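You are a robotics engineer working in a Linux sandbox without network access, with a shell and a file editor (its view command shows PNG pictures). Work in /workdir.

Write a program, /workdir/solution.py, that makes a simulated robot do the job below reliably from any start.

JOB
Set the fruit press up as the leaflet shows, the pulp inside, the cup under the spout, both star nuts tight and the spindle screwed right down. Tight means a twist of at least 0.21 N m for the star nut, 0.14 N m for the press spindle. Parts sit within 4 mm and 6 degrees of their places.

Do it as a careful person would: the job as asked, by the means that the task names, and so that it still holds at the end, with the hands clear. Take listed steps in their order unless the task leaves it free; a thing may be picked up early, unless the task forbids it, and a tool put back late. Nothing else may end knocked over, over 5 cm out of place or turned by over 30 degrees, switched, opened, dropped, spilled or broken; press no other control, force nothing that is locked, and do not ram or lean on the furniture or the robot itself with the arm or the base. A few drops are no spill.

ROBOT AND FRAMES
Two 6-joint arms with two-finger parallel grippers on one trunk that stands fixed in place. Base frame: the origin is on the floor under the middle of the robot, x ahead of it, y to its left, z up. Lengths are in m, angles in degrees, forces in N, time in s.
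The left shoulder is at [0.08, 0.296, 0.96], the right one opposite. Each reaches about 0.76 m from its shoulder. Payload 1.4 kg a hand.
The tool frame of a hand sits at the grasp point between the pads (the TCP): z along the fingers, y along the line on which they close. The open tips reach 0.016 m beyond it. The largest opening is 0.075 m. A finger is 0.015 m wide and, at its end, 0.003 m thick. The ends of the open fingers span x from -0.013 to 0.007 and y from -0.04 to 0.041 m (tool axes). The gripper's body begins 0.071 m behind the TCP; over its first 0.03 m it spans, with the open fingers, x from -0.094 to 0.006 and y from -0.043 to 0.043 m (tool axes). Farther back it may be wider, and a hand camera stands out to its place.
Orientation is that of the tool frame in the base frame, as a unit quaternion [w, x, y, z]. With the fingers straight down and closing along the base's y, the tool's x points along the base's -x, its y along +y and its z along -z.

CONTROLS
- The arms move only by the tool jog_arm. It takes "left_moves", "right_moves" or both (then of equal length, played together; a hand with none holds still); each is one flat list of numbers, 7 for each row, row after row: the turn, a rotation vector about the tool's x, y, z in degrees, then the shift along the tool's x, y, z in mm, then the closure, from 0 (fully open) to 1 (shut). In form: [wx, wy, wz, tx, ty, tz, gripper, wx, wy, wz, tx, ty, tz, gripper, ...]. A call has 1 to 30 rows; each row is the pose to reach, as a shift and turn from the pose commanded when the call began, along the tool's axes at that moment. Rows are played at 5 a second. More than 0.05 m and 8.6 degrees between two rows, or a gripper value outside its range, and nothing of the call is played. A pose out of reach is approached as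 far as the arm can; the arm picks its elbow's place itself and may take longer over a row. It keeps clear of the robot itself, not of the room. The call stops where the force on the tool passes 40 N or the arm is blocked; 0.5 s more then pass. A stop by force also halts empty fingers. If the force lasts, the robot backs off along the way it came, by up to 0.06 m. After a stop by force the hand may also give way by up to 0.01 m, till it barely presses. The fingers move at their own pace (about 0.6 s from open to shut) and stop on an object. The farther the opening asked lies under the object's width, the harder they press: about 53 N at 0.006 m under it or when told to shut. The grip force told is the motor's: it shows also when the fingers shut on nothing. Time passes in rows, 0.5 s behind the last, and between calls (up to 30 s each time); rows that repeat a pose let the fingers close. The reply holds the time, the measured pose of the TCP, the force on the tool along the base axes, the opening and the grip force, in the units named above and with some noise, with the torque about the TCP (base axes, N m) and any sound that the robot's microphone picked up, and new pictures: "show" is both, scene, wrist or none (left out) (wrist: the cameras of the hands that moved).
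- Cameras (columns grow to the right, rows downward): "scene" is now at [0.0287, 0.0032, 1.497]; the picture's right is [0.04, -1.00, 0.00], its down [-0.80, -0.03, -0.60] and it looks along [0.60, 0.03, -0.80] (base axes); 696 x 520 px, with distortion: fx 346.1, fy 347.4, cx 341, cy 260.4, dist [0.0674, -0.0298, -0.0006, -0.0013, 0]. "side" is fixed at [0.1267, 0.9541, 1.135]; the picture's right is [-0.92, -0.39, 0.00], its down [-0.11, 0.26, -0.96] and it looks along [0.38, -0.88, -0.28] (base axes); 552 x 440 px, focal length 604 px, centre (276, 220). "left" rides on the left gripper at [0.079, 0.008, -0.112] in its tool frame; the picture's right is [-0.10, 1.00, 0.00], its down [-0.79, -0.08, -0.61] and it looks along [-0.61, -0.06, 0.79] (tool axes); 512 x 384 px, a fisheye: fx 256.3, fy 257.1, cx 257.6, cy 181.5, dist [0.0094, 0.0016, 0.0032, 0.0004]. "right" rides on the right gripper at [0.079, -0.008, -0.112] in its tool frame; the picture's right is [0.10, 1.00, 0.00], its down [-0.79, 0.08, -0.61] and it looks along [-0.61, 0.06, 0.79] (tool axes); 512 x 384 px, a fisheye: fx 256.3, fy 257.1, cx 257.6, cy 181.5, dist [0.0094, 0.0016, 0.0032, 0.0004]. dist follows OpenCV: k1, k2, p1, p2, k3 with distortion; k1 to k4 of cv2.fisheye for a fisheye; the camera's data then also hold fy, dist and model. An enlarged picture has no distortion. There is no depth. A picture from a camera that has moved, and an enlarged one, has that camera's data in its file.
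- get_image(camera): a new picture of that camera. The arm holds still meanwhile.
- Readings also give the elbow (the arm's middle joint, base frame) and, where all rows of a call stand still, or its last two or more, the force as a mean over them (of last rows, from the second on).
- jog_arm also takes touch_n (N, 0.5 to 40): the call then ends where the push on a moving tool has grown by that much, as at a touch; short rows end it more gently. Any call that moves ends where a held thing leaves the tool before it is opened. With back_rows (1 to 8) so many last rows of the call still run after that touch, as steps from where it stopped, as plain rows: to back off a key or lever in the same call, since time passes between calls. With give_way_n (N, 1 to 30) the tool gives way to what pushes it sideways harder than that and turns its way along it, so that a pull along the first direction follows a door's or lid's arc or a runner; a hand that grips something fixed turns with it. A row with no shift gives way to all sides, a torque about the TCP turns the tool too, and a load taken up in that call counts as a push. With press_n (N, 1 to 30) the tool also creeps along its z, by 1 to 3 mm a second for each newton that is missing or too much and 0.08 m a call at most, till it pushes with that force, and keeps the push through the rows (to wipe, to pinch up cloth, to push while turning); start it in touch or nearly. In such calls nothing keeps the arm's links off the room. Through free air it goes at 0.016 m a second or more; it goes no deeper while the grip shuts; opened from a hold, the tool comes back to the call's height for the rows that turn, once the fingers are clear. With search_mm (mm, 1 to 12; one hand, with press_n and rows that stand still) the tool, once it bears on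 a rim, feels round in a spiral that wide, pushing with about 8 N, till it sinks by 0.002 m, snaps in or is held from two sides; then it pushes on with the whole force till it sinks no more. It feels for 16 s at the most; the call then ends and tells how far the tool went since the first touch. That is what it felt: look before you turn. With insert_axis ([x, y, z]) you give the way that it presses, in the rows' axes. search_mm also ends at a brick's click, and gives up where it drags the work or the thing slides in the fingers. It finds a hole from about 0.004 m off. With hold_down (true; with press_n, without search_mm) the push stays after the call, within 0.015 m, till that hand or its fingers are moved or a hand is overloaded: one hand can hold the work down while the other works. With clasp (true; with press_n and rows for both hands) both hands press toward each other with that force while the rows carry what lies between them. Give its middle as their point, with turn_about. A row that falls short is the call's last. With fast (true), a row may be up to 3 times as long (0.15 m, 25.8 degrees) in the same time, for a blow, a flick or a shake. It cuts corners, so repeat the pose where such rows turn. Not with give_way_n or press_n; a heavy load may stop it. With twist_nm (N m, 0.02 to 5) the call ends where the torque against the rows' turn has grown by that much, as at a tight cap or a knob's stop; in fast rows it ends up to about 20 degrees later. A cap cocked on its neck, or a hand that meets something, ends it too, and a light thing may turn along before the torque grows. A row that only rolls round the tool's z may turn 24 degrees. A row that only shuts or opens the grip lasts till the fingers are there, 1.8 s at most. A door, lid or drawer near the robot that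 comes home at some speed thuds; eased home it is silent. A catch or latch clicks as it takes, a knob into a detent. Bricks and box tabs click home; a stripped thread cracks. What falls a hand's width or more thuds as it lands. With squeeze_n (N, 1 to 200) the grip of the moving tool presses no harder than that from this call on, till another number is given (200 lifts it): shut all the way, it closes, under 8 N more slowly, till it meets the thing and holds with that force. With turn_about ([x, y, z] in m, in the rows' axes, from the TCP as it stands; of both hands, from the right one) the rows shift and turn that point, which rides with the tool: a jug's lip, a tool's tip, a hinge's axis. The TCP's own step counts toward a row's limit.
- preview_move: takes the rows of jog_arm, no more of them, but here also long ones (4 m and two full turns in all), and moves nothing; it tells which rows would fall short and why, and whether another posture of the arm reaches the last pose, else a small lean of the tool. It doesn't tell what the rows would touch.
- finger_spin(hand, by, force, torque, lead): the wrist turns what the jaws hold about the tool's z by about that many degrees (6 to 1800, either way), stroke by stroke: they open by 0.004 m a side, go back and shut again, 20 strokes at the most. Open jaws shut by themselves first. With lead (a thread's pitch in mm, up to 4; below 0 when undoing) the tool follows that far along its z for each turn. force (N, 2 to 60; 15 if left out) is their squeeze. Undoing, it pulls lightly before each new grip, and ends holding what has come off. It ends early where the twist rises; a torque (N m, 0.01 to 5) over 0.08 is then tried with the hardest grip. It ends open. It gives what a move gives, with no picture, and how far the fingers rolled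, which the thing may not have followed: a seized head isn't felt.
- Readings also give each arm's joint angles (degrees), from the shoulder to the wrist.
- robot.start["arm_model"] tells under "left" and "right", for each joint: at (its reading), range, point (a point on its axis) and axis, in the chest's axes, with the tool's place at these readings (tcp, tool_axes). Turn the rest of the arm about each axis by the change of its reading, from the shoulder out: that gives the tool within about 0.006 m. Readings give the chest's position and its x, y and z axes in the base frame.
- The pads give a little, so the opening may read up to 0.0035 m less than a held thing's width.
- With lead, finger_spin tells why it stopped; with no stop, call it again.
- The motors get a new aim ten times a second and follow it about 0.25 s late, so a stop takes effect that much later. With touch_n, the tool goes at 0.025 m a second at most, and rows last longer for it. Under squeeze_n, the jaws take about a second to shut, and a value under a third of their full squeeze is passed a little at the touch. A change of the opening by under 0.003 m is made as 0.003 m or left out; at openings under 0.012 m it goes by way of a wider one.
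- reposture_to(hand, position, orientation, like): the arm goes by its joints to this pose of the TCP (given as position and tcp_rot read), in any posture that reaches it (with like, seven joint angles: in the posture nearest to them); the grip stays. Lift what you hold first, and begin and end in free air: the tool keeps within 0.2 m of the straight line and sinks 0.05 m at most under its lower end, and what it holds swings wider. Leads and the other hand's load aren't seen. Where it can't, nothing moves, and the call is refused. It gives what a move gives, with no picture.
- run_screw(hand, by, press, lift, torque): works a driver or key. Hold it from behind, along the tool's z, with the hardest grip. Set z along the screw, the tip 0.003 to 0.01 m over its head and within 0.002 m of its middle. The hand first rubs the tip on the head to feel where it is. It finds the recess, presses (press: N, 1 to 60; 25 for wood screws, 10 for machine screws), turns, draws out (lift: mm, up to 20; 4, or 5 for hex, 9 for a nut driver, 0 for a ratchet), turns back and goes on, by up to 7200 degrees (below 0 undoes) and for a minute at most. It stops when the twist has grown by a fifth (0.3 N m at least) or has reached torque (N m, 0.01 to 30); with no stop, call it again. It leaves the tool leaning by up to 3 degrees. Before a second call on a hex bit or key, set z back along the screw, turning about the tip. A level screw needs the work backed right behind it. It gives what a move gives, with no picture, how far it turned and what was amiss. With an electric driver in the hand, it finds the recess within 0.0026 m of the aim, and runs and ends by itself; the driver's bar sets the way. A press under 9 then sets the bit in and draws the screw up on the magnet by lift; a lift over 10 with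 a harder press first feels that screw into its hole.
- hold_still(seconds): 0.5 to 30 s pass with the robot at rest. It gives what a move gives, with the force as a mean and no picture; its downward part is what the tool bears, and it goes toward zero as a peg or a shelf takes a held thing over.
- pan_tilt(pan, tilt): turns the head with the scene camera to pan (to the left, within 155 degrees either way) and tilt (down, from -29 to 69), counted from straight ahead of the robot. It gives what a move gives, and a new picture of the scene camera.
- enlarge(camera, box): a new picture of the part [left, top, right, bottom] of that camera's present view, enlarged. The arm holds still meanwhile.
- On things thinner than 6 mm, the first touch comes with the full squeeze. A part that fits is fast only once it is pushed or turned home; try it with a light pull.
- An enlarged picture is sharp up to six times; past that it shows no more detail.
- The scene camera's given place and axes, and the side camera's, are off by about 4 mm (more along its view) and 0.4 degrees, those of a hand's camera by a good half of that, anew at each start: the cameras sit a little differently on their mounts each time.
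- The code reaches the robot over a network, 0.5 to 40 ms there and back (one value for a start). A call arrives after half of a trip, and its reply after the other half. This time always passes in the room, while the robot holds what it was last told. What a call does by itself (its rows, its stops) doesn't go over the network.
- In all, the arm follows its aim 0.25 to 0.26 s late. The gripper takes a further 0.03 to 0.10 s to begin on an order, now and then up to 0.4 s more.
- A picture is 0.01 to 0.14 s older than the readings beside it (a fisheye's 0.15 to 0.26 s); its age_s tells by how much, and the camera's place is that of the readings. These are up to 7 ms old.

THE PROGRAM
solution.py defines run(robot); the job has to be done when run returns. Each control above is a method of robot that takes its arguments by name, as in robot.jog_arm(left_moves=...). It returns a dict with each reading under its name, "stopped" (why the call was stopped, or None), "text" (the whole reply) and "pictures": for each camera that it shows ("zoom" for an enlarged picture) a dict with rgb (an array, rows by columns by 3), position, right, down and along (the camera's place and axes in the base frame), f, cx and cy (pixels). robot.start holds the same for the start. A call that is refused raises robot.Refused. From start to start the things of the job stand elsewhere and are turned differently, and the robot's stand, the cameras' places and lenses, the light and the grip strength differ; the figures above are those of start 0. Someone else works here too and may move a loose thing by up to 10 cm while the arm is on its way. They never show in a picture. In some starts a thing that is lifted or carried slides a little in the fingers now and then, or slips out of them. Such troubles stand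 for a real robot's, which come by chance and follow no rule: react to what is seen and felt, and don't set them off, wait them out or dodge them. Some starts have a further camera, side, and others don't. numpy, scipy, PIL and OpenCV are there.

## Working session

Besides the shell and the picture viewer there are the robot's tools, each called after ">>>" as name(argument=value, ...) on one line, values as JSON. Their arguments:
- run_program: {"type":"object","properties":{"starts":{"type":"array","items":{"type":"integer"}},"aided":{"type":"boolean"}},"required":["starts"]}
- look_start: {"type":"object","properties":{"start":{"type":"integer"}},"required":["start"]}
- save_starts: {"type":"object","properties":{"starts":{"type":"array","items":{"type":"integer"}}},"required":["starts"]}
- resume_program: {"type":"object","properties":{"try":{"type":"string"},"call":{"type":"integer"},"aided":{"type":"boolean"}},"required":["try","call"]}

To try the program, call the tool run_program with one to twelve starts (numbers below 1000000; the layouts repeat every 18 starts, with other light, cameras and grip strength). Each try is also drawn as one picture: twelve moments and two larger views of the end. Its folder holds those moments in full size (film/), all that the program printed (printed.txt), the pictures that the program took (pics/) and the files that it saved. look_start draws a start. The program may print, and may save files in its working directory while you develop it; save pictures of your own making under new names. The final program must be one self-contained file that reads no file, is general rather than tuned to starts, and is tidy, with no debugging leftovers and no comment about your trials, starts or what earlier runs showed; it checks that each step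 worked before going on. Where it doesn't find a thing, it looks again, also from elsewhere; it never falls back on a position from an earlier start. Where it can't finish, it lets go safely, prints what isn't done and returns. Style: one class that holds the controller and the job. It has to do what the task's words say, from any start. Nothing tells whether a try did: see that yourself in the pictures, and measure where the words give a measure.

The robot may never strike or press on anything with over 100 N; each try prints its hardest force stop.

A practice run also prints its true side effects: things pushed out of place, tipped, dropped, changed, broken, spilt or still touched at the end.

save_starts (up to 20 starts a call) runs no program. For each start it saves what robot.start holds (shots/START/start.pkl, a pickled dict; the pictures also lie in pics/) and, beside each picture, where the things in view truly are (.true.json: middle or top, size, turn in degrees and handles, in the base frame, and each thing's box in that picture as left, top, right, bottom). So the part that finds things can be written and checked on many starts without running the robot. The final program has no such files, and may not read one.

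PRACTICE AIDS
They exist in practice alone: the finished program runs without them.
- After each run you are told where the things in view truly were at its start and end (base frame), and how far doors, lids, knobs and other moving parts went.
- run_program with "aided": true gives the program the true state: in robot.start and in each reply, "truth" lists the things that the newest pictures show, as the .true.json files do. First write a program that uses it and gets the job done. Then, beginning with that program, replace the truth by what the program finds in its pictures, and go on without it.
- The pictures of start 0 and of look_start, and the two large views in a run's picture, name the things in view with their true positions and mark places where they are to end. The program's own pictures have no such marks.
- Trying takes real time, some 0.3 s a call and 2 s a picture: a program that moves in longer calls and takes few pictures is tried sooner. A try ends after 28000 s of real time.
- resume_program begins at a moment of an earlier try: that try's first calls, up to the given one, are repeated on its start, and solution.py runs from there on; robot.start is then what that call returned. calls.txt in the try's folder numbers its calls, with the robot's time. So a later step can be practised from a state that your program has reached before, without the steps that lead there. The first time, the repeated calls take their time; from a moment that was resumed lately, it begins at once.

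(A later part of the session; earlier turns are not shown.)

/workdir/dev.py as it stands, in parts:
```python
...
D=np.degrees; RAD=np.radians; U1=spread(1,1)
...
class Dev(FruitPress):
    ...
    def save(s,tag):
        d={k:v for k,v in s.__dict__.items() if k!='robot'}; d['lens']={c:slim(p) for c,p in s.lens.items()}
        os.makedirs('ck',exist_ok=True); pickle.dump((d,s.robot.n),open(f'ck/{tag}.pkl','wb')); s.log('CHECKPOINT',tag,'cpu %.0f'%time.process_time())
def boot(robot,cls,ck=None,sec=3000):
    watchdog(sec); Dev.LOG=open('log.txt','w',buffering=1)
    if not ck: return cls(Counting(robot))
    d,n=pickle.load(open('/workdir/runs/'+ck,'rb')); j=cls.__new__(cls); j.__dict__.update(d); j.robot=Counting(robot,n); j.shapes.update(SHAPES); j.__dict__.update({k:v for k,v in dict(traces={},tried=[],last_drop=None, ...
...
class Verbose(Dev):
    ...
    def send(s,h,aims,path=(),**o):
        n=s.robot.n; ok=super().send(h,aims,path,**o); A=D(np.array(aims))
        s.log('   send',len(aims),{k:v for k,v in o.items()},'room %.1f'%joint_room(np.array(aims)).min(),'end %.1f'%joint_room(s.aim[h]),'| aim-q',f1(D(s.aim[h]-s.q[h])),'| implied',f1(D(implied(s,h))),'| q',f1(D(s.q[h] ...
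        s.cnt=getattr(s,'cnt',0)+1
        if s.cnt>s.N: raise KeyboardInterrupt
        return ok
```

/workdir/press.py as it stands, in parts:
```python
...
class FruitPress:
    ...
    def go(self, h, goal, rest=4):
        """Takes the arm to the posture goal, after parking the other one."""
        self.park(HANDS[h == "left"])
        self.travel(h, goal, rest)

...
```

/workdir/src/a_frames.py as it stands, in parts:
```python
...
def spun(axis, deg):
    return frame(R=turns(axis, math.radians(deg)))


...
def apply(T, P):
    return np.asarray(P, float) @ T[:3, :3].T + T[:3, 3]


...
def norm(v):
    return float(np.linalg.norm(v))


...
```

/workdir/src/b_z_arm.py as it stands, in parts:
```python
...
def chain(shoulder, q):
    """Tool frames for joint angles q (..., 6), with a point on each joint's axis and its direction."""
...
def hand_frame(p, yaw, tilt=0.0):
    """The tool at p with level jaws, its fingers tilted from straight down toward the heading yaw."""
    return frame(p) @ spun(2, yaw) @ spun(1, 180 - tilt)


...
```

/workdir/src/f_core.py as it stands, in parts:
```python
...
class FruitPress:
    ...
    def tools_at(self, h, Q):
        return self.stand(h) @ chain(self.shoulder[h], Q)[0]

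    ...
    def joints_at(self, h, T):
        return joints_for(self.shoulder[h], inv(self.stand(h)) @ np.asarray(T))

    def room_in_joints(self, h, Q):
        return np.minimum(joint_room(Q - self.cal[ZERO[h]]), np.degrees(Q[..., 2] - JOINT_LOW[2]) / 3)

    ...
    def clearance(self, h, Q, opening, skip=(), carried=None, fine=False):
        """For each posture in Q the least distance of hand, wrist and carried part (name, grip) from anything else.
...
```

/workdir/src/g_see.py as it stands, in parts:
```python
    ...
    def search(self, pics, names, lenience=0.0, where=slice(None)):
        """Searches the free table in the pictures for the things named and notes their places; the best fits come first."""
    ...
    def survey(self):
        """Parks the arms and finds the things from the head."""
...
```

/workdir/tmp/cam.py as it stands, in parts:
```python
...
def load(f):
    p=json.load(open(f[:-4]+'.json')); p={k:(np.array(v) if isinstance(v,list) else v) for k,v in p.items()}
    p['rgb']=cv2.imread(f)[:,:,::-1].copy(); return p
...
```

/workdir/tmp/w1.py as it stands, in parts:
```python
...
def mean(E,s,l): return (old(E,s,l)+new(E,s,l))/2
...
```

```bash
cd /workdir; for d in runs/031_start*; do echo == $d; awk '/CHOOSE beam/{f=1} f{print} /SITS beam/{f=0}' $d/log.txt | grep -E "CHOOSE|glide|settle|SITS" | head -9 | cut -c1-150; done
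```

```text
== runs/031_start18
[648 1153s] CHOOSE beam -> seat left tilt 48 w 30 drop 0 via (0, 0, 44) effort 2.3 at 400.5 -147.8
[655 1177s]   glide -0.3 -0.4 -22.8 err 0.0 0.1 2.0 0.1 -0.3 0.2 F 0.1 -0.1 3.1 
[656 1180s]   glide -0.0 -0.1 -25.4 err -0.1 0.3 0.5 0.0 0.1 0.0 F -7.8 6.3 3.9 
[679 1209s] CHOOSE beam -> seat left tilt 54 w 24 drop 0 via (0, 0, 44) effort 2.8 at 393.4 -145.4
[685 1228s]   glide 10.6 -2.5 -34.4 err 0.5 1.3 -0.6 0.1 0.3 -0.2 F -5.3 6.8 3.4 
[686 1230s]   glide -0.5 -1.3 -7.5 err 2.3 0.1 1.5 -0.3 -0.3 0.4 F -2.8 6.1 3.7 
[687 1231s]   settle True 1 2.3 0.1 1.5 -0.3 -0.3 0.4 -> 1.0 -0.7 1.1 -0.4 0.1 -0.1
[696 1248s]   glide 2.5 -2.0 -5.6 err -0.5 1.4 -2.7 0.3 0.6 0.2 F 1.3 -0.2 1.8 
[701 1254s]   settle True 3 0.0 1.0 -2.9 -0.0 0.2 0.2 -> -0.1 0.5 -0.1 -0.1 -0.2 -0.8
== runs/031_start25
[467 916s] CHOOSE beam -> seat right tilt 54 w 24 drop 0 via (0, 0, 44) effort 2.8 at 367.5 -337.5
[472 930s]   glide 3.6 -2.1 -36.3 err 4.0 -2.1 2.1 -0.4 -0.6 -0.3 F -1.9 2.5 5.0 
[473 932s]   settle True 1 4.0 -2.2 2.1 -0.4 -0.6 -0.3 -> 1.1 -0.3 0.2 -0.1 0.1 0.2
[474 934s]   glide -1.1 0.3 -8.3 err -1.3 0.6 0.5 0.2 0.2 0.1 F 0.0 -0.4 4.7 
[484 954s]   glide 4.7 0.2 -6.0 err -3.2 -1.7 -2.7 -0.4 0.9 -0.2 F 1.1 0.6 1.4 
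[491 963s]   settle False 5 -3.0 -1.6 -2.7 -0.1 0.7 -0.1 -> -1.6 -0.5 -1.1 0.2 0.2 -0.1
[492 965s]   glide 1.5 0.5 -7.9 err 2.1 0.8 3.5 -0.0 -0.6 -0.0 F 1.3 -0.7 1.7 
[497 970s]   glide -1.8 -0.8 7.4 err -1.6 -0.6 -3.0 -0.1 0.2 -0.1 F -0.7 1.0 -7.0 
[505 980s]   settle False 5 -2.0 -0.6 -2.9 0.2 0.2 0.1 -> -1.3 -0.4 -2.4 0.2 0.0 0.1
== runs/031_start28
[450 904s] CHOOSE beam -> seat right tilt 30 w 30 drop 0 via (0, 0, 44) effort 1.5 at 250.0 -296.8
[455 919s]   glide -0.6 -3.5 -19.9 err -1.1 1.7 -1.2 0.5 -0.0 -0.2 F -0.4 2.1 3.5 
[456 920s]   settle True 1 -1.1 1.8 -1.2 0.5 -0.0 -0.2 -> -0.5 -0.1 -0.8 -0.2 -0.3 -0.2
[457 922s]   glide 0.5 0.1 -22.7 err -0.8 -0.5 0.5 -0.3 0.2 0.2 F -0.2 1.0 3.3 
[468 945s]   glide 2.0 2.5 -7.1 err -1.6 -1.7 -3.5 -0.6 0.4 0.0 F 13.7 5.5 2.2 
[475 954s]   settle False 5 -2.1 -1.5 -3.3 -0.3 0.4 0.1 -> 0.0 -1.2 -2.0 -0.4 -0.4 1.6
[476 956s]   glide -0.1 1.1 -7.1 err -1.6 -0.5 -1.4 0.0 0.3 0.1 F 9.0 3.3 1.5 
[477 959s]   glide 1.5 0.5 -21.6 err -1.1 -1.0 -0.2 -0.1 0.2 -0.1 F 12.3 5.3 1.9 
[481 964s] SITS beam True -0.9 -0.2 -0.8 targetTRUTH beam 1.0 0.3 -0.5 tilt 0 est 0.0 yaw 1.0 off -5.7 -6.5 -1.7
== runs/031_start31
[474 926s] CHOOSE beam -> seat right tilt 12 w 30 drop 0 via (0, 0, 44) effort 0.9 at 248.6 -461.7
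[479 939s]   glide 1.5 -2.0 -21.0 err -1.1 1.3 -0.4 0.1 0.1 0.0 F 0.4 0.8 3.9 
[480 941s]   glide 1.1 -1.3 -23.1 err -0.4 0.1 -0.4 0.2 0.1 0.2 F 0.9 0.0 3.9 
[490 962s]   glide -0.2 -1.2 -12.0 err 1.0 0.9 -0.5 -0.0 -0.1 0.0 F 9.0 4.0 0.5 
[496 970s]   settle True 4 0.5 1.2 -0.4 -0.1 0.0 0.1 -> 0.2 0.4 -0.7 -0.3 0.1 -0.9
[497 971s]   glide -0.2 -0.5 -8.3 err -0.5 0.1 -0.4 -0.1 -0.2 0.0 F 6.5 3.1 0.2 
[498 974s]   glide 0.5 -0.1 -22.6 err -0.9 0.0 -0.8 0.2 0.3 -0.1 F -1.5 0.7 1.1 
[502 978s] SITS beam True -0.8 -0.9 -0.3 targetTRUTH beam 1.0 0.1 -0.5 tilt 0 est 0.0 yaw 0.0 off -3.5 -0.5 -1.8
== runs/031_start32
[798 1380s] CHOOSE beam -> seat right tilt 18 w 30 drop 0 via (0, 0, 44) effort 1.0 at 331.5 -342.9
[803 1392s]   glide -0.6 -3.1 -19.7 err 0.9 0.7 -0.4 0.4 -0.5 0.0 F -0.4 2.0 4.2 
[804 1394s]   glide -0.9 -0.7 -23.1 err -0.2 0.4 -0.6 0.3 -0.3 -0.1 F -0.2 0.8 3.8 
[814 1417s]   glide 0.2 3.3 -7.0 err 0.0 -1.6 -2.8 -0.9 0.2 0.0 F 14.5 2.1 0.5 
[822 1427s]   settle True 5 0.0 -1.6 -2.0 -0.9 0.1 0.0 -> 0.0 -0.3 1.7 -0.4 -0.0 -0.8
[823 1429s]   glide -0.0 0.1 -10.7 err -0.1 -1.4 -3.5 -0.4 0.1 -0.1 F 0.2 0.8 0.5 
[824 1432s]   glide 0.1 1.2 -19.5 err 0.3 -1.3 0.7 -0.3 0.1 -0.0 F 6.8 2.3 4.4 
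[828 1436s] SITS beam True 0.2 -0.3 -1.2 targetTRUTH beam 0.3 -0.0 -0.5 tilt 0 est 0.0 yaw 0.0 off -0.7 5.2 0.2
== runs/031_start33
[582 1054s] CHOOSE beam -> seat right tilt 54 w 24 drop 0 via (0, 0, 44) effort 3.4 at 390.5 -309.0
[587 1070s]   glide 4.3 -1.0 -35.8 err 5.6 -2.7 3.2 -0.3 -0.9 -0.4 F -3.2 2.6 5.8 
[589 1073s]   settle True 2 5.7 -2.7 3.3 -0.3 -0.9 -0.4 -> 0.5 -0.7 -0.6 0.4 0.4 0.5
[590 1074s]   glide -0.6 0.8 -7.5 err 1.3 0.7 1.4 0.1 -0.3 -0.0 F 0.3 -3.2 4.0 
[593 1079s]   settle True 3 1.3 0.7 1.5 0.1 -0.3 -0.0 -> 1.2 0.1 1.3 -0.1 -0.4 0.1
[603 1099s]   glide 12.5 2.4 -0.7 err -12.9 -0.2 -12.1 -1.1 2.7 0.8 F 2.3 3.0 3.4 
[610 1108s]   settle False 5 -15.1 -1.1 -11.5 -4.2 8.6 0.6 -> -15.3 -6.7 -16.7 -3.0 5.0 -0.7
[611 1110s]   glide 12.6 4.9 7.1 err -14.5 -2.2 -16.8 -2.0 3.9 0.8 F 10.8 8.7 -0.4 
[612 1112s]   glide 12.3 1.2 -6.7 err -14.2 -1.2 -1.3 -1.3 3.3 0.7 F -1.5 1.3 8.8 
== runs/031_start34
[622 1141s] CHOOSE beam -> seat right tilt 48 w 24 drop 0 via (0, 0, 44) effort 2.9 at 315.5 -424.2
[627 1156s]   glide 3.1 0.5 -35.9 err -1.2 0.5 -0.6 0.1 0.1 -0.1 F -0.6 -0.5 4.6 
[628 1158s]   glide 1.2 -0.5 -7.5 err 1.1 -0.8 0.6 -0.1 -0.3 -0.1 F -1.2 -1.3 4.9 
[638 1178s]   glide 3.6 0.6 -5.4 err -4.7 0.6 -3.4 0.0 0.9 0.3 F 8.3 3.0 -0.5 
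[645 1187s]   settle True 5 -4.3 0.6 -3.5 0.5 0.3 0.3 -> -0.8 -0.1 -1.7 0.5 -0.4 -0.4
[646 1189s]   glide 1.0 0.3 -7.2 err 1.8 0.3 4.4 0.1 -0.9 0.1 F -2.5 -0.4 2.6 
[649 1192s]   glide -1.5 -0.2 4.8 err -0.6 0.2 -2.6 0.1 -0.1 0.1 F -9.0 -2.8 -5.3 
[656 1201s]   settle True 5 -0.7 -0.0 -2.4 -0.0 -0.1 0.1 -> -0.4 -0.3 -1.3 -0.1 -0.2 0.1
[657 1203s]   glide 0.6 0.3 -7.7 err 1.8 0.2 4.3 0.3 -0.8 -0.2 F 0.6 0.4 3.0 
== runs/031_start35
[489 982s] CHOOSE beam -> seat right tilt 18 w 30 drop 0 via (0, 0, 44) effort 1.1 at 289.4 -363.2
[494 999s]   glide 1.5 -2.2 -20.9 err -0.6 0.1 -0.6 -0.1 0.2 0.1 F 0.2 -0.1 3.8 
[495 1001s]   glide 0.6 -0.1 -22.9 err -1.1 0.3 -0.2 -0.0 0.3 -0.1 F 1.3 -0.5 3.2 
[505 1022s]   glide 1.6 1.4 -6.5 err -0.3 0.2 -1.9 -0.4 0.1 0.1 F 11.3 7.1 2.6 
[512 1031s]   settle True 5 -0.9 0.3 -2.1 -0.2 0.3 0.2 -> -0.5 0.1 -1.1 -0.1 -0.2 1.3
[513 1033s]   glide 0.5 -0.2 -7.9 err -1.1 -1.0 -2.8 -0.4 0.2 0.3 F 12.4 6.9 1.4 
[514 1036s]   glide 1.0 0.9 -20.2 err -1.4 -0.8 0.1 -0.2 0.3 0.2 F 8.5 4.5 0.1 
[518 1040s] SITS beam True -1.6 -0.7 -0.5 targetTRUTH beam -0.1 -0.9 -0.5 tilt 0 est 0.0 yaw -0.0 off 10.6 4.3 -5.1
== runs/031_start37
[461 893s] CHOOSE beam -> seat right tilt 24 w 30 drop 0 via (0, 0, 44) effort 1.1 at 242.1 -161.1
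[467 907s]   glide -1.3 -1.7 -20.1 err -0.2 0.1 0.2 0.1 -0.0 -0.2 F 0.9 -1.3 4.8 
[468 909s]   glide 0.2 -0.1 -23.7 err -0.5 -0.5 0.2 -0.1 -0.0 0.2 F 0.8 -1.7 3.4 
[478 931s]   glide 1.6 -0.5 -6.7 err -1.6 -0.1 -3.0 -0.3 0.4 0.2 F 10.8 7.7 1.2 
[486 942s]   settle False 5 -1.7 -0.5 -2.9 -0.4 0.1 0.1 -> -0.1 -0.1 3.6 0.4 -1.0 -1.1
[487 944s]   glide 0.4 0.1 -12.5 err -2.8 -0.1 4.8 0.2 -0.1 -0.3 F -0.2 1.1 5.7 
[490 947s]   glide 2.9 0.1 4.2 err -2.7 -0.3 -1.3 0.1 0.3 0.2 F -11.5 -8.4 -8.0 
[494 951s]   settle True 1 -2.8 -0.4 -1.3 0.0 0.2 0.2 -> 0.3 0.3 -0.2 0.1 -0.5 0.0
[495 953s]   glide -0.1 -0.2 -8.7 err -1.2 -0.1 -2.5 -0.1 0.1 0.1 F 0.1 0.5 1.0 
== runs/031_start38
[492 973s] CHOOSE beam -> seat right tilt 36 w 30 drop 0 via (0, 0, 44) effort 1.5 at 350.7 -289.0
[497 986s]   glide -1.3 -0.0 -20.5 err 0.3 0.1 -0.1 -0.1 -0.2 0.0 F 0.8 0.6 3.7 
[498 988s]   glide -0.3 -0.1 -23.4 err -0.1 0.1 -0.5 -0.0 -0.1 0.0 F 0.0 0.6 2.9 
[508 1007s]   glide 1.6 0.4 -6.4 err -1.9 0.1 -0.7 -0.2 0.6 0.2 F 12.4 3.7 1.2 
[515 1016s]   settle True 5 -1.9 0.4 -0.9 0.0 0.7 0.1 -> -0.2 -0.1 -1.0 -0.1 -0.6 1.7
[516 1018s]   glide 0.1 0.0 -8.1 err -0.2 -0.2 0.7 -0.0 -0.2 0.2 F 12.1 3.4 1.5 
[517 1021s]   glide 0.2 0.2 -23.7 err -0.2 -0.2 0.8 0.0 -0.0 -0.1 F 14.0 2.7 1.8 
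[521 1025s] SITS beam True -0.5 -0.1 -0.6 targetTRUTH beam -0.2 0.0 -0.5 tilt 0 est 0.0 yaw -0.0 off 0.1 4.4 -1.0
== runs/031_start40
[536 1087s] CHOOSE beam -> seat right tilt 48 w 30 drop 0 via (0, 0, 44) effort 1.3 at 241.1 -150.2
[543 1106s]   glide 3.4 -0.5 -17.4 err -1.8 -0.7 -1.1 -0.1 0.4 0.2 F 0.6 2.6 4.2 
[544 1108s]   settle True 1 -1.9 -0.8 -1.1 -0.1 0.4 0.2 -> -0.7 -0.6 -0.8 -0.1 0.1 0.1
[545 1110s]   glide 0.7 0.6 -22.7 err -3.4 -1.1 -0.3 -0.2 0.7 -0.3 F -1.3 -1.9 10.2 
[548 1114s]   settle True 3 -3.4 -1.1 -0.3 -0.2 0.7 -0.3 -> -0.5 -0.4 0.1 -0.0 0.1 -0.2
[563 1143s]   glide 1.3 0.1 -1.1 err 0.3 -2.7 -2.7 -0.5 0.2 -0.3 F 10.9 6.8 -1.1 
[568 1149s]   settle True 3 0.2 -2.9 -3.0 -0.6 0.3 -0.4 -> -0.3 0.1 -0.9 0.3 -1.1 1.7
[569 1151s]   glide 0.5 0.1 -8.0 err -0.9 -0.6 -5.0 -0.4 0.3 0.2 F 1.1 -0.6 0.5 
[570 1153s]   glide 0.7 0.4 -18.1 err 0.1 0.1 -1.1 -0.1 0.1 0.1 F -0.7 -0.6 2.5 
== runs/031_start42
[698 1303s] CHOOSE beam -> seat right tilt 18 w 30 drop 0 via (0, 0, 44) effort 1.0 at 295.0 -347.0
[703 1316s]   glide 0.2 -2.8 -19.1 err -0.7 0.2 -0.6 0.0 0.1 0.1 F -0.3 1.6 3.6 
[704 1318s]   glide 0.7 -0.2 -23.0 err -1.8 -0.3 -0.1 0.0 -0.0 0.1 F 0.2 0.9 3.5 
[705 1320s]   settle True 1 -1.8 -0.3 -0.1 0.0 -0.0 0.1 -> 0.5 0.0 -0.4 0.1 -0.4 0.5
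[715 1340s]   glide -0.4 3.0 -8.6 err 0.8 -1.0 0.1 -0.4 0.0 0.1 F 9.7 3.3 0.0 
[719 1345s]   settle True 2 0.8 -1.3 0.2 -0.7 0.1 0.1 -> 0.2 -0.3 0.3 -0.4 0.2 0.3
[720 1347s]   glide -0.3 0.2 -9.3 err -0.8 0.2 -2.9 -0.1 0.3 0.0 F 10.7 4.1 -0.5 
[721 1349s]   glide 0.7 -0.2 -20.1 err -0.7 -0.1 -0.3 -0.1 0.2 0.0 F 0.7 1.3 1.3 
[725 1354s] SITS beam True -0.2 -0.0 -0.8 targetTRUTH beam 0.4 0.9 -0.5 tilt 0 est 0.0 yaw 0.0 off -4.4 -2.1 -0.1
```

```bash
cd /workdir; grep -h "CHECKPOINT 00" runs/031_start33/log.txt runs/031_start28/log.txt runs/031_start34/log.txt; cat > solution.py <<'EOF'
import sys; sys.path.insert(0,'/workdir')
from dev import *
def run(robot):
    j=boot(robot,Dev,None,1500); j.survey(); out=[]
    for h in ('right',):
        n=0
        for _ in range(2000):
            x,y,z,yaw,tilt,roll=j.random.uniform((.3,-.45,.98,-60,-10,-15),(.68,.1,1.08,80,95,15))
            q=j.joints_at(h,hand_frame((x,y,z),yaw,tilt)@spun(0,roll))
            if j.room_in_joints(h,q)<8 or j.clearance(h,q,75)[0]<.0299 or norm((j.tools_at(h,q)[:3,3]-(x,y,z)))>.001: continue
            try: j.go(h,q,0)
            except RuntimeError: continue
            s=j.random.choice([-1,1],6)*RAD(2.5); row=[j.q[h]]
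            j.send(h,list(np.linspace(j.aim[h],q+s,4)[1:])+[q+s])
            for sg in (-1,1):
                j.send(h,[q-sg*s+2*sg*s*math.sin(math.pi/2*k/7) for k in range(1,8)]+[q+sg*s]*3); row+=[j.aim[h]-j.q[h]]
            out.append((q,s,*row[1:])); n+=1
            if n>=36: break
    np.save('fr.npy',np.array(out))
EOF
```

```text
[49 114s] CHECKPOINT 00 cpu 31
[52 136s] CHECKPOINT 00 cpu 28
[54 133s] CHECKPOINT 00 cpu 27
```

>>> run_program(starts=[33,28])

```text
start 33: the program ran to its end; ended at 404 s after 155 calls; force stops 0; side effects: none; picture: runs/036_start33/film.png
truly, at the start (base frame, m): press base middle [0.604, 0.007, 0.838], turned -96.0 degrees; oak stave middle [0.434, 0.307, 0.791], turned -90.0 degrees; oak stave middle [0.434, 0.271, 0.791], turned -90.0 degrees; oak stave middle [0.434, 0.235, 0.791], turned -90.0 degrees; oak stave middle [0.434, 0.199, 0.791], turned -90.0 degrees; oak stave middle [0.434, 0.163, 0.791], turned -90.0 degrees; oak stave middle [0.486, 0.307, 0.791], turned -90.0 degrees; oak stave middle [0.486, 0.271, 0.791], turned -90.0 degrees; oak stave middle [0.486, 0.235, 0.791], turned -90.0 degrees; oak stave middle [0.486, 0.199, 0.791], turned -90.0 degrees; oak stave middle [0.486, 0.163, 0.791], turned -90.0 degrees; strainer dish middle [0.499, -0.404, 0.749], turned -45.0 degrees; apple pulp parcel middle [0.48, 0.463, 0.767], turned 47.0 degrees; top hoop middle [0.646, -0.191, 0.748], turned -89.0 degrees; pressing plate middle [0.516, -0.25, 0.757], turned -95.0 degrees; cross beam middle [0.386, -0.311, 0.752], turned 79.0 degrees
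truly, at the end (base frame, m): press base middle [0.604, 0.007, 0.838], turned -96.0 degrees; oak stave middle [0.434, 0.307, 0.791], turned -90.0 degrees; oak stave middle [0.434, 0.271, 0.791], turned -90.0 degrees; oak stave middle [0.434, 0.235, 0.791], turned -90.0 degrees; oak stave middle [0.434, 0.199, 0.791], turned -90.0 degrees; oak stave middle [0.434, 0.163, 0.791], turned -90.0 degrees; oak stave middle [0.486, 0.307, 0.791], turned -90.0 degrees; oak stave middle [0.486, 0.271, 0.791], turned -90.0 degrees; oak stave middle [0.486, 0.235, 0.791], turned -90.0 degrees; oak stave middle [0.486, 0.199, 0.791], turned -90.0 degrees; oak stave middle [0.486, 0.163, 0.791], turned -90.0 degrees; strainer dish middle [0.499, -0.404, 0.749], turned -45.0 degrees; apple pulp parcel middle [0.48, 0.463, 0.767], turned 47.0 degrees; top hoop middle [0.646, -0.191, 0.748], turned -89.0 degrees; pressing plate middle [0.516, -0.25, 0.757], turned -95.0 degrees; cross beam middle [0.386, -0.311, 0.752], turned 79.0 degrees

start 28: the program ran to its end; ended at 407 s after 156 calls; force stops 0; side effects: none; picture: runs/036_start28/film.png
truly, at the start (base frame, m): press base middle [0.45, -0.051, 0.838], turned -98.0 degrees; oak stave middle [0.276, 0.262, 0.791], turned -90.0 degrees; oak stave middle [0.276, 0.226, 0.791], turned -90.0 degrees; oak stave middle [0.277, 0.19, 0.791], turned -90.0 degrees; oak stave middle [0.277, 0.154, 0.791], turned -90.0 degrees; oak stave middle [0.277, 0.118, 0.791], turned -90.0 degrees; oak stave middle [0.328, 0.263, 0.791], turned -90.0 degrees; oak stave middle [0.328, 0.227, 0.791], turned -90.0 degrees; oak stave middle [0.329, 0.191, 0.791], turned -90.0 degrees; oak stave middle [0.329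, 0.155, 0.791], turned -90.0 degrees; oak stave middle [0.329, 0.119, 0.791], turned -90.0 degrees; strainer dish middle [0.328, -0.385, 0.749], turned -95.0 degrees; apple pulp parcel middle [0.524, 0.145, 0.767], turned -157.0 degrees; top hoop middle [0.493, -0.278, 0.748], turned -101.0 degrees; pressing plate middle [0.328, -0.241, 0.757], turned 88.0 degrees; cross beam middle [0.244, -0.3, 0.752], turned -87.0 degrees
truly, at the end (base frame, m): press base middle [0.45, -0.051, 0.838], turned -98.0 degrees; oak stave middle [0.276, 0.262, 0.791], turned -90.0 degrees; oak stave middle [0.276, 0.226, 0.791], turned -90.0 degrees; oak stave middle [0.277, 0.19, 0.791], turned -90.0 degrees; oak stave middle [0.277, 0.154, 0.791], turned -90.0 degrees; oak stave middle [0.277, 0.118, 0.791], turned -90.0 degrees; oak stave middle [0.328, 0.263, 0.791], turned -90.0 degrees; oak stave middle [0.328, 0.227, 0.791], turned -90.0 degrees; oak stave middle [0.329, 0.191, 0.791], turned -90.0 degrees; oak stave middle [0.329, 0.155, 0.791], turned -90.0 degrees; oak stave middle [0.329, 0.119, 0.791], turned -90.0 degrees; strainer dish middle [0.328, -0.385, 0.749], turned -95.0 degrees; apple pulp parcel middle [0.524, 0.145, 0.767], turned -157.0 degrees; top hoop middle [0.493, -0.278, 0.748], turned -101.0 degrees; pressing plate middle [0.328, -0.241, 0.757], turned 88.0 degrees; cross beam middle [0.244, -0.3, 0.752], turned -87.0 degrees
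```

```bash
cd /workdir; cat > tmp/fr.py <<'EOF'
import sys; sys.path.insert(0,'/workdir')
from dev import *
import matplotlib; matplotlib.use('Agg')
EOF
python -c "import matplotlib" 2>&1 | tail -1
cat > tmp/fr.py <<'EOF'
import sys; sys.path.insert(0,'/workdir')
from dev import *
sh=np.array([.06,-.3,.96])
def levers(q):
    T,P,ax=chain(sh,q); 
    # unit-weight torques of points: hand com guesses
    pts={'hand':apply(T,[-.04,0,-.10]),'wr':P[4],'p4':P[3],'p3':P[2]}
    return {k:np.cross(ax,p-P)[:,2] for k,p in pts.items()}
for run in sys.argv[1:]:
    A=np.load(f'/workdir/runs/{run}/fr.npy'); q,s,m,p=A.transpose(1,0,2)
    fr=D((p-m)/2*np.sign(s)); bi=D((p+m)/2)
    print(run,len(q)); print('mean fr',fr.mean(0),'sd',fr.std(0)); print('mean bias',bi.mean(0),'sd',bi.std(0))
    L=[levers(x) for x in q]
    for j,keys in ((0,['hand']),(1,['hand']),(1,['p4']),(1,['hand','p3']),(2,['hand']),(2,['wr']),(3,['hand']),(4,['hand']),(5,['hand'])):
        X=np.array([[1]+[l[k][j] for k in keys] for l in L]); Xa=np.abs(X) if len(keys)==1 else X
        c=np.linalg.lstsq(Xa,fr[:,j],rcond=None)[0]; cb=np.linalg.lstsq(X,bi[:,j],rcond=None)[0]
        print('J',j+1,keys,'range',np.round([X[:,1].min(),X[:,1].max()],2),'fr',c,'res %.2f'%(fr[:,j]-Xa@c).std(),'| bias',cb,'res %.2f'%(bi[:,j]-X@cb).std())
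    o=np.argsort([l['hand'][3] for l in L]); print(np.array([[L[i]['hand'][3],fr[i,3],bi[i,3]] for i in o]).T)
EOF
python tmp/fr.py 036_start33 036_start28
```

```text
ModuleNotFoundError: No module named 'matplotlib'
036_start33 36
mean fr [0.35 1.16 0.89 1.03 0.59 0.61] sd [0.07 0.32 0.21 0.27 0.14 0.2 ]
mean bias [-0.03 -0.06 -0.28  0.02  0.04 -0.05] sd [0.08 0.13 0.2  0.19 0.11 0.15]
J 1 ['hand'] range [0. 0.] fr [0.35 0.  ] res 0.07 | bias [-0.03  0.  ] res 0.08
J 2 ['hand'] range [-0.52 -0.17] fr [-0.07  3.14] res 0.10 | bias [0.11 0.44] res 0.13
J 2 ['p4'] range [-0.44 -0.07] fr [0.16 3.43] res 0.11 | bias [0.07 0.46] res 0.13
J 2 ['hand', 'p3'] range [-0.52 -0.17] fr [ 0.2  -2.32 -0.95] res 0.09 | bias [0.05 0.25 0.22] res 0.13
J 3 ['hand'] range [-0.38 -0.27] fr [0.07 2.45] res 0.20 | bias [-0.38 -0.31] res 0.20
J 3 ['wr'] range [-0.32 -0.25] fr [0.18 2.39] res 0.21 | bias [-0.35 -0.23] res 0.20
J 4 ['hand'] range [-0.14 -0.02] fr [0.51 5.36] res 0.20 | bias [-0.02 -0.42] res 0.19
J 5 ['hand'] range [-0.06  0.05] fr [0.52 4.86] res 0.12 | bias [0.05 2.42] res 0.10
J 6 ['hand'] range [-0.  0.] fr [  0.56 165.91] res 0.19 | bias [ -0.05 -29.61] res 0.15
[[-0.14 -0.14 -0.14 -0.13 -0.13 -0.13 -0.13 -0.13 -0.13 -0.12 -0.12 -0.12 -0.12 -0.12 -0.12 -0.12 -0.1  -0.1  -0.1  -0.1  -0.1  -0.1  -0.09 -0.09 -0.09 -0.09 -0.08 -0.08 -0.07 -0.07 -0.06 -0.06
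  -0.05 -0.04 -0.03 -0.02]
 [ 1.22  0.87  1.34  1.36  1.09  1.06  1.23  1.23  1.24  1.18  1.25  1.1   1.1   0.73  1.31  1.72  1.11  1.07  0.85  1.08  0.95  1.16  0.83  1.24  0.86  1.09  0.93  0.52  1.35  0.84  0.74  0.83
   1.06  0.56  0.65  0.44]
 [ 0.25 -0.14  0.03  0.04  0.1  -0.05 -0.29  0.13  0.08  0.03  0.32  0.02 -0.15  0.12 -0.08 -0.08  0.06 -0.02 -0.1   0.13  0.13  0.3   0.07  0.15  0.2  -0.27  0.09 -0.49 -0.16  0.12  0.12 -0.08
   0.08 -0.02  0.45 -0.41]]
036_start28 36
mean fr [0.4  0.87 1.02 0.96 0.64 0.5 ] sd [0.07 0.24 0.2  0.25 0.16 0.12]
mean bias [ 0.02 -0.06 -0.3   0.14  0.07 -0.02] sd [0.08 0.14 0.13 0.2  0.13 0.17]
J 1 ['hand'] range [-0. -0.] fr [0.4 0. ] res 0.07 | bias [0.02 0.  ] res 0.08
J 2 ['hand'] range [-0.48 -0.2 ] fr [-0.18  3.14] res 0.11 | bias [0.33 1.16] res 0.12
J 2 ['p4'] range [-0.4  -0.11] fr [0.19 2.71] res 0.13 | bias [0.12 0.7 ] res 0.13
J 2 ['hand', 'p3'] range [-0.48 -0.2 ] fr [-0.02 -2.63 -0.53] res 0.11 | bias [0.27 0.97 0.19] res 0.12
J 3 ['hand'] range [-0.38 -0.27] fr [0.06 2.99] res 0.18 | bias [-0.17  0.42] res 0.13
J 3 ['wr'] range [-0.32 -0.23] fr [-0.07  3.79] res 0.18 | bias [-0.02  0.97] res 0.13
J 4 ['hand'] range [-0.14 -0.02] fr [0.8  1.97] res 0.24 | bias [ 0.09 -0.59] res 0.20
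J 5 ['hand'] range [-0.05  0.05] fr [0.53 7.  ] res 0.12 | bias [0.07 1.53] res 0.12
J 6 ['hand'] range [-0.  0.] fr [  0.51 -41.19] res 0.12 | bias [ -0.01 102.53] res 0.17
[[-0.14 -0.14 -0.14 -0.13 -0.13 -0.12 -0.12 -0.12 -0.12 -0.12 -0.12 -0.11 -0.11 -0.11 -0.11 -0.1  -0.09 -0.09 -0.08 -0.08 -0.08 -0.07 -0.06 -0.06 -0.06 -0.06 -0.06 -0.06 -0.05 -0.05 -0.04 -0.03
  -0.03 -0.03 -0.02 -0.02]
 [ 1.29  1.14  0.82  1.33  1.32  1.2   1.1   1.23  1.21  0.82  1.13  0.76  0.45  1.21  0.97  0.94  1.16  1.02  0.62  0.84  0.52  0.85  1.1   1.2   0.99  1.09  0.64  0.61  0.78  0.73  0.73  0.86
   0.89  0.78  0.81  1.52]
 [ 0.23  0.16  0.21  0.32 -0.17 -0.02  0.02 -0.09  0.53  0.25 -0.04  0.32 -0.04  0.05 -0.2   0.75  0.23  0.08  0.01  0.18  0.44  0.37 -0.04  0.17  0.1   0.24  0.24  0.08  0.03  0.13  0.11  0.17
   0.07  0.17  0.23 -0.35]]
```

```bash
cd /workdir; cat > tmp/w1.py <<'EOF'
import glob,re,numpy as np,collections
R=collections.defaultdict(list)
for f in glob.glob('runs/031_*/log.txt')+glob.glob('runs/02[4-9]_*/log.txt'):
    name=None; held=0
    for l in open(f):
        m=re.search(r'CHOOSE (\D+?)\d* -> (\w+)',l)
        if m: name=m[1]; held=0; first=True
        if 'held ' in l: held+=1
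        if 'SITS' in l or 'PRINT' in l: name=None
        m=re.search(r'glide (\S+) (\S+) (\S+) err (\S+) (\S+) (\S+)',l)
        if m and name:
            if held>=2 and first: R[name,'first'].append(float(m[6])); first=False
            elif held==0: R['empty','down'].append(float(m[6]))
            elif held>=3 and float(m[3])<-4: R[name,'sink'].append(float(m[6]))
for k,v in sorted(R.items()): print(k,len(v),np.percentile(v,[10,25,50,75,90]).round(1))
EOF
python tmp/w1.py
```

```text
('beam', 'first') 21 [-3.4 -3.  -2.5 -1.5 -0.7]
('beam', 'sink') 48 [-3.3 -1.2 -0.2  0.8  4.5]
('cup', 'first') 15 [-1.2 -1.  -0.2  0.   0.8]
('cup', 'sink') 17 [-2.4 -1.8 -1.3  0.1  0.9]
('empty', 'down') 867 [-1.5 -0.7 -0.1  0.7  1.7]
('hoop', 'first') 22 [-2.8 -1.7 -0.3  0.2  0.7]
('hoop', 'sink') 79 [-2.2 -1.2  0.9  4.3  6.3]
('nut', 'first') 38 [-0.7 -0.2  0.6  1.4  2.5]
('nut', 'sink') 46 [-0.3  0.1  0.5  1.6  3.2]
('parcel', 'first') 23 [-0.4 -0.2  0.4  1.2  1.5]
('parcel', 'sink') 22 [-3.4 -2.  -0.4  0.8  1.4]
('plate', 'first') 21 [-3.4 -2.5 -1.6 -0.9  1. ]
('plate', 'sink') 47 [-2.7 -1.4 -0.1  0.5  1.4]
('spindle', 'first') 16 [-1.6 -1.2 -0.3  0.2  0.8]
('spindle', 'sink') 34 [-4.7 -2.2  0.4  1.2  4.1]
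('stave', 'first') 226 [-1.1 -0.2  0.7  1.9  3. ]
('stave', 'sink') 535 [-1.7 -0.6  0.   3.4  5.7]
('strainer', 'first') 24 [-3.2 -2.4 -1.4 -0.5 -0.3]
('strainer', 'sink') 29 [-3.2 -1.9 -0.7  0.7  3.2]
```

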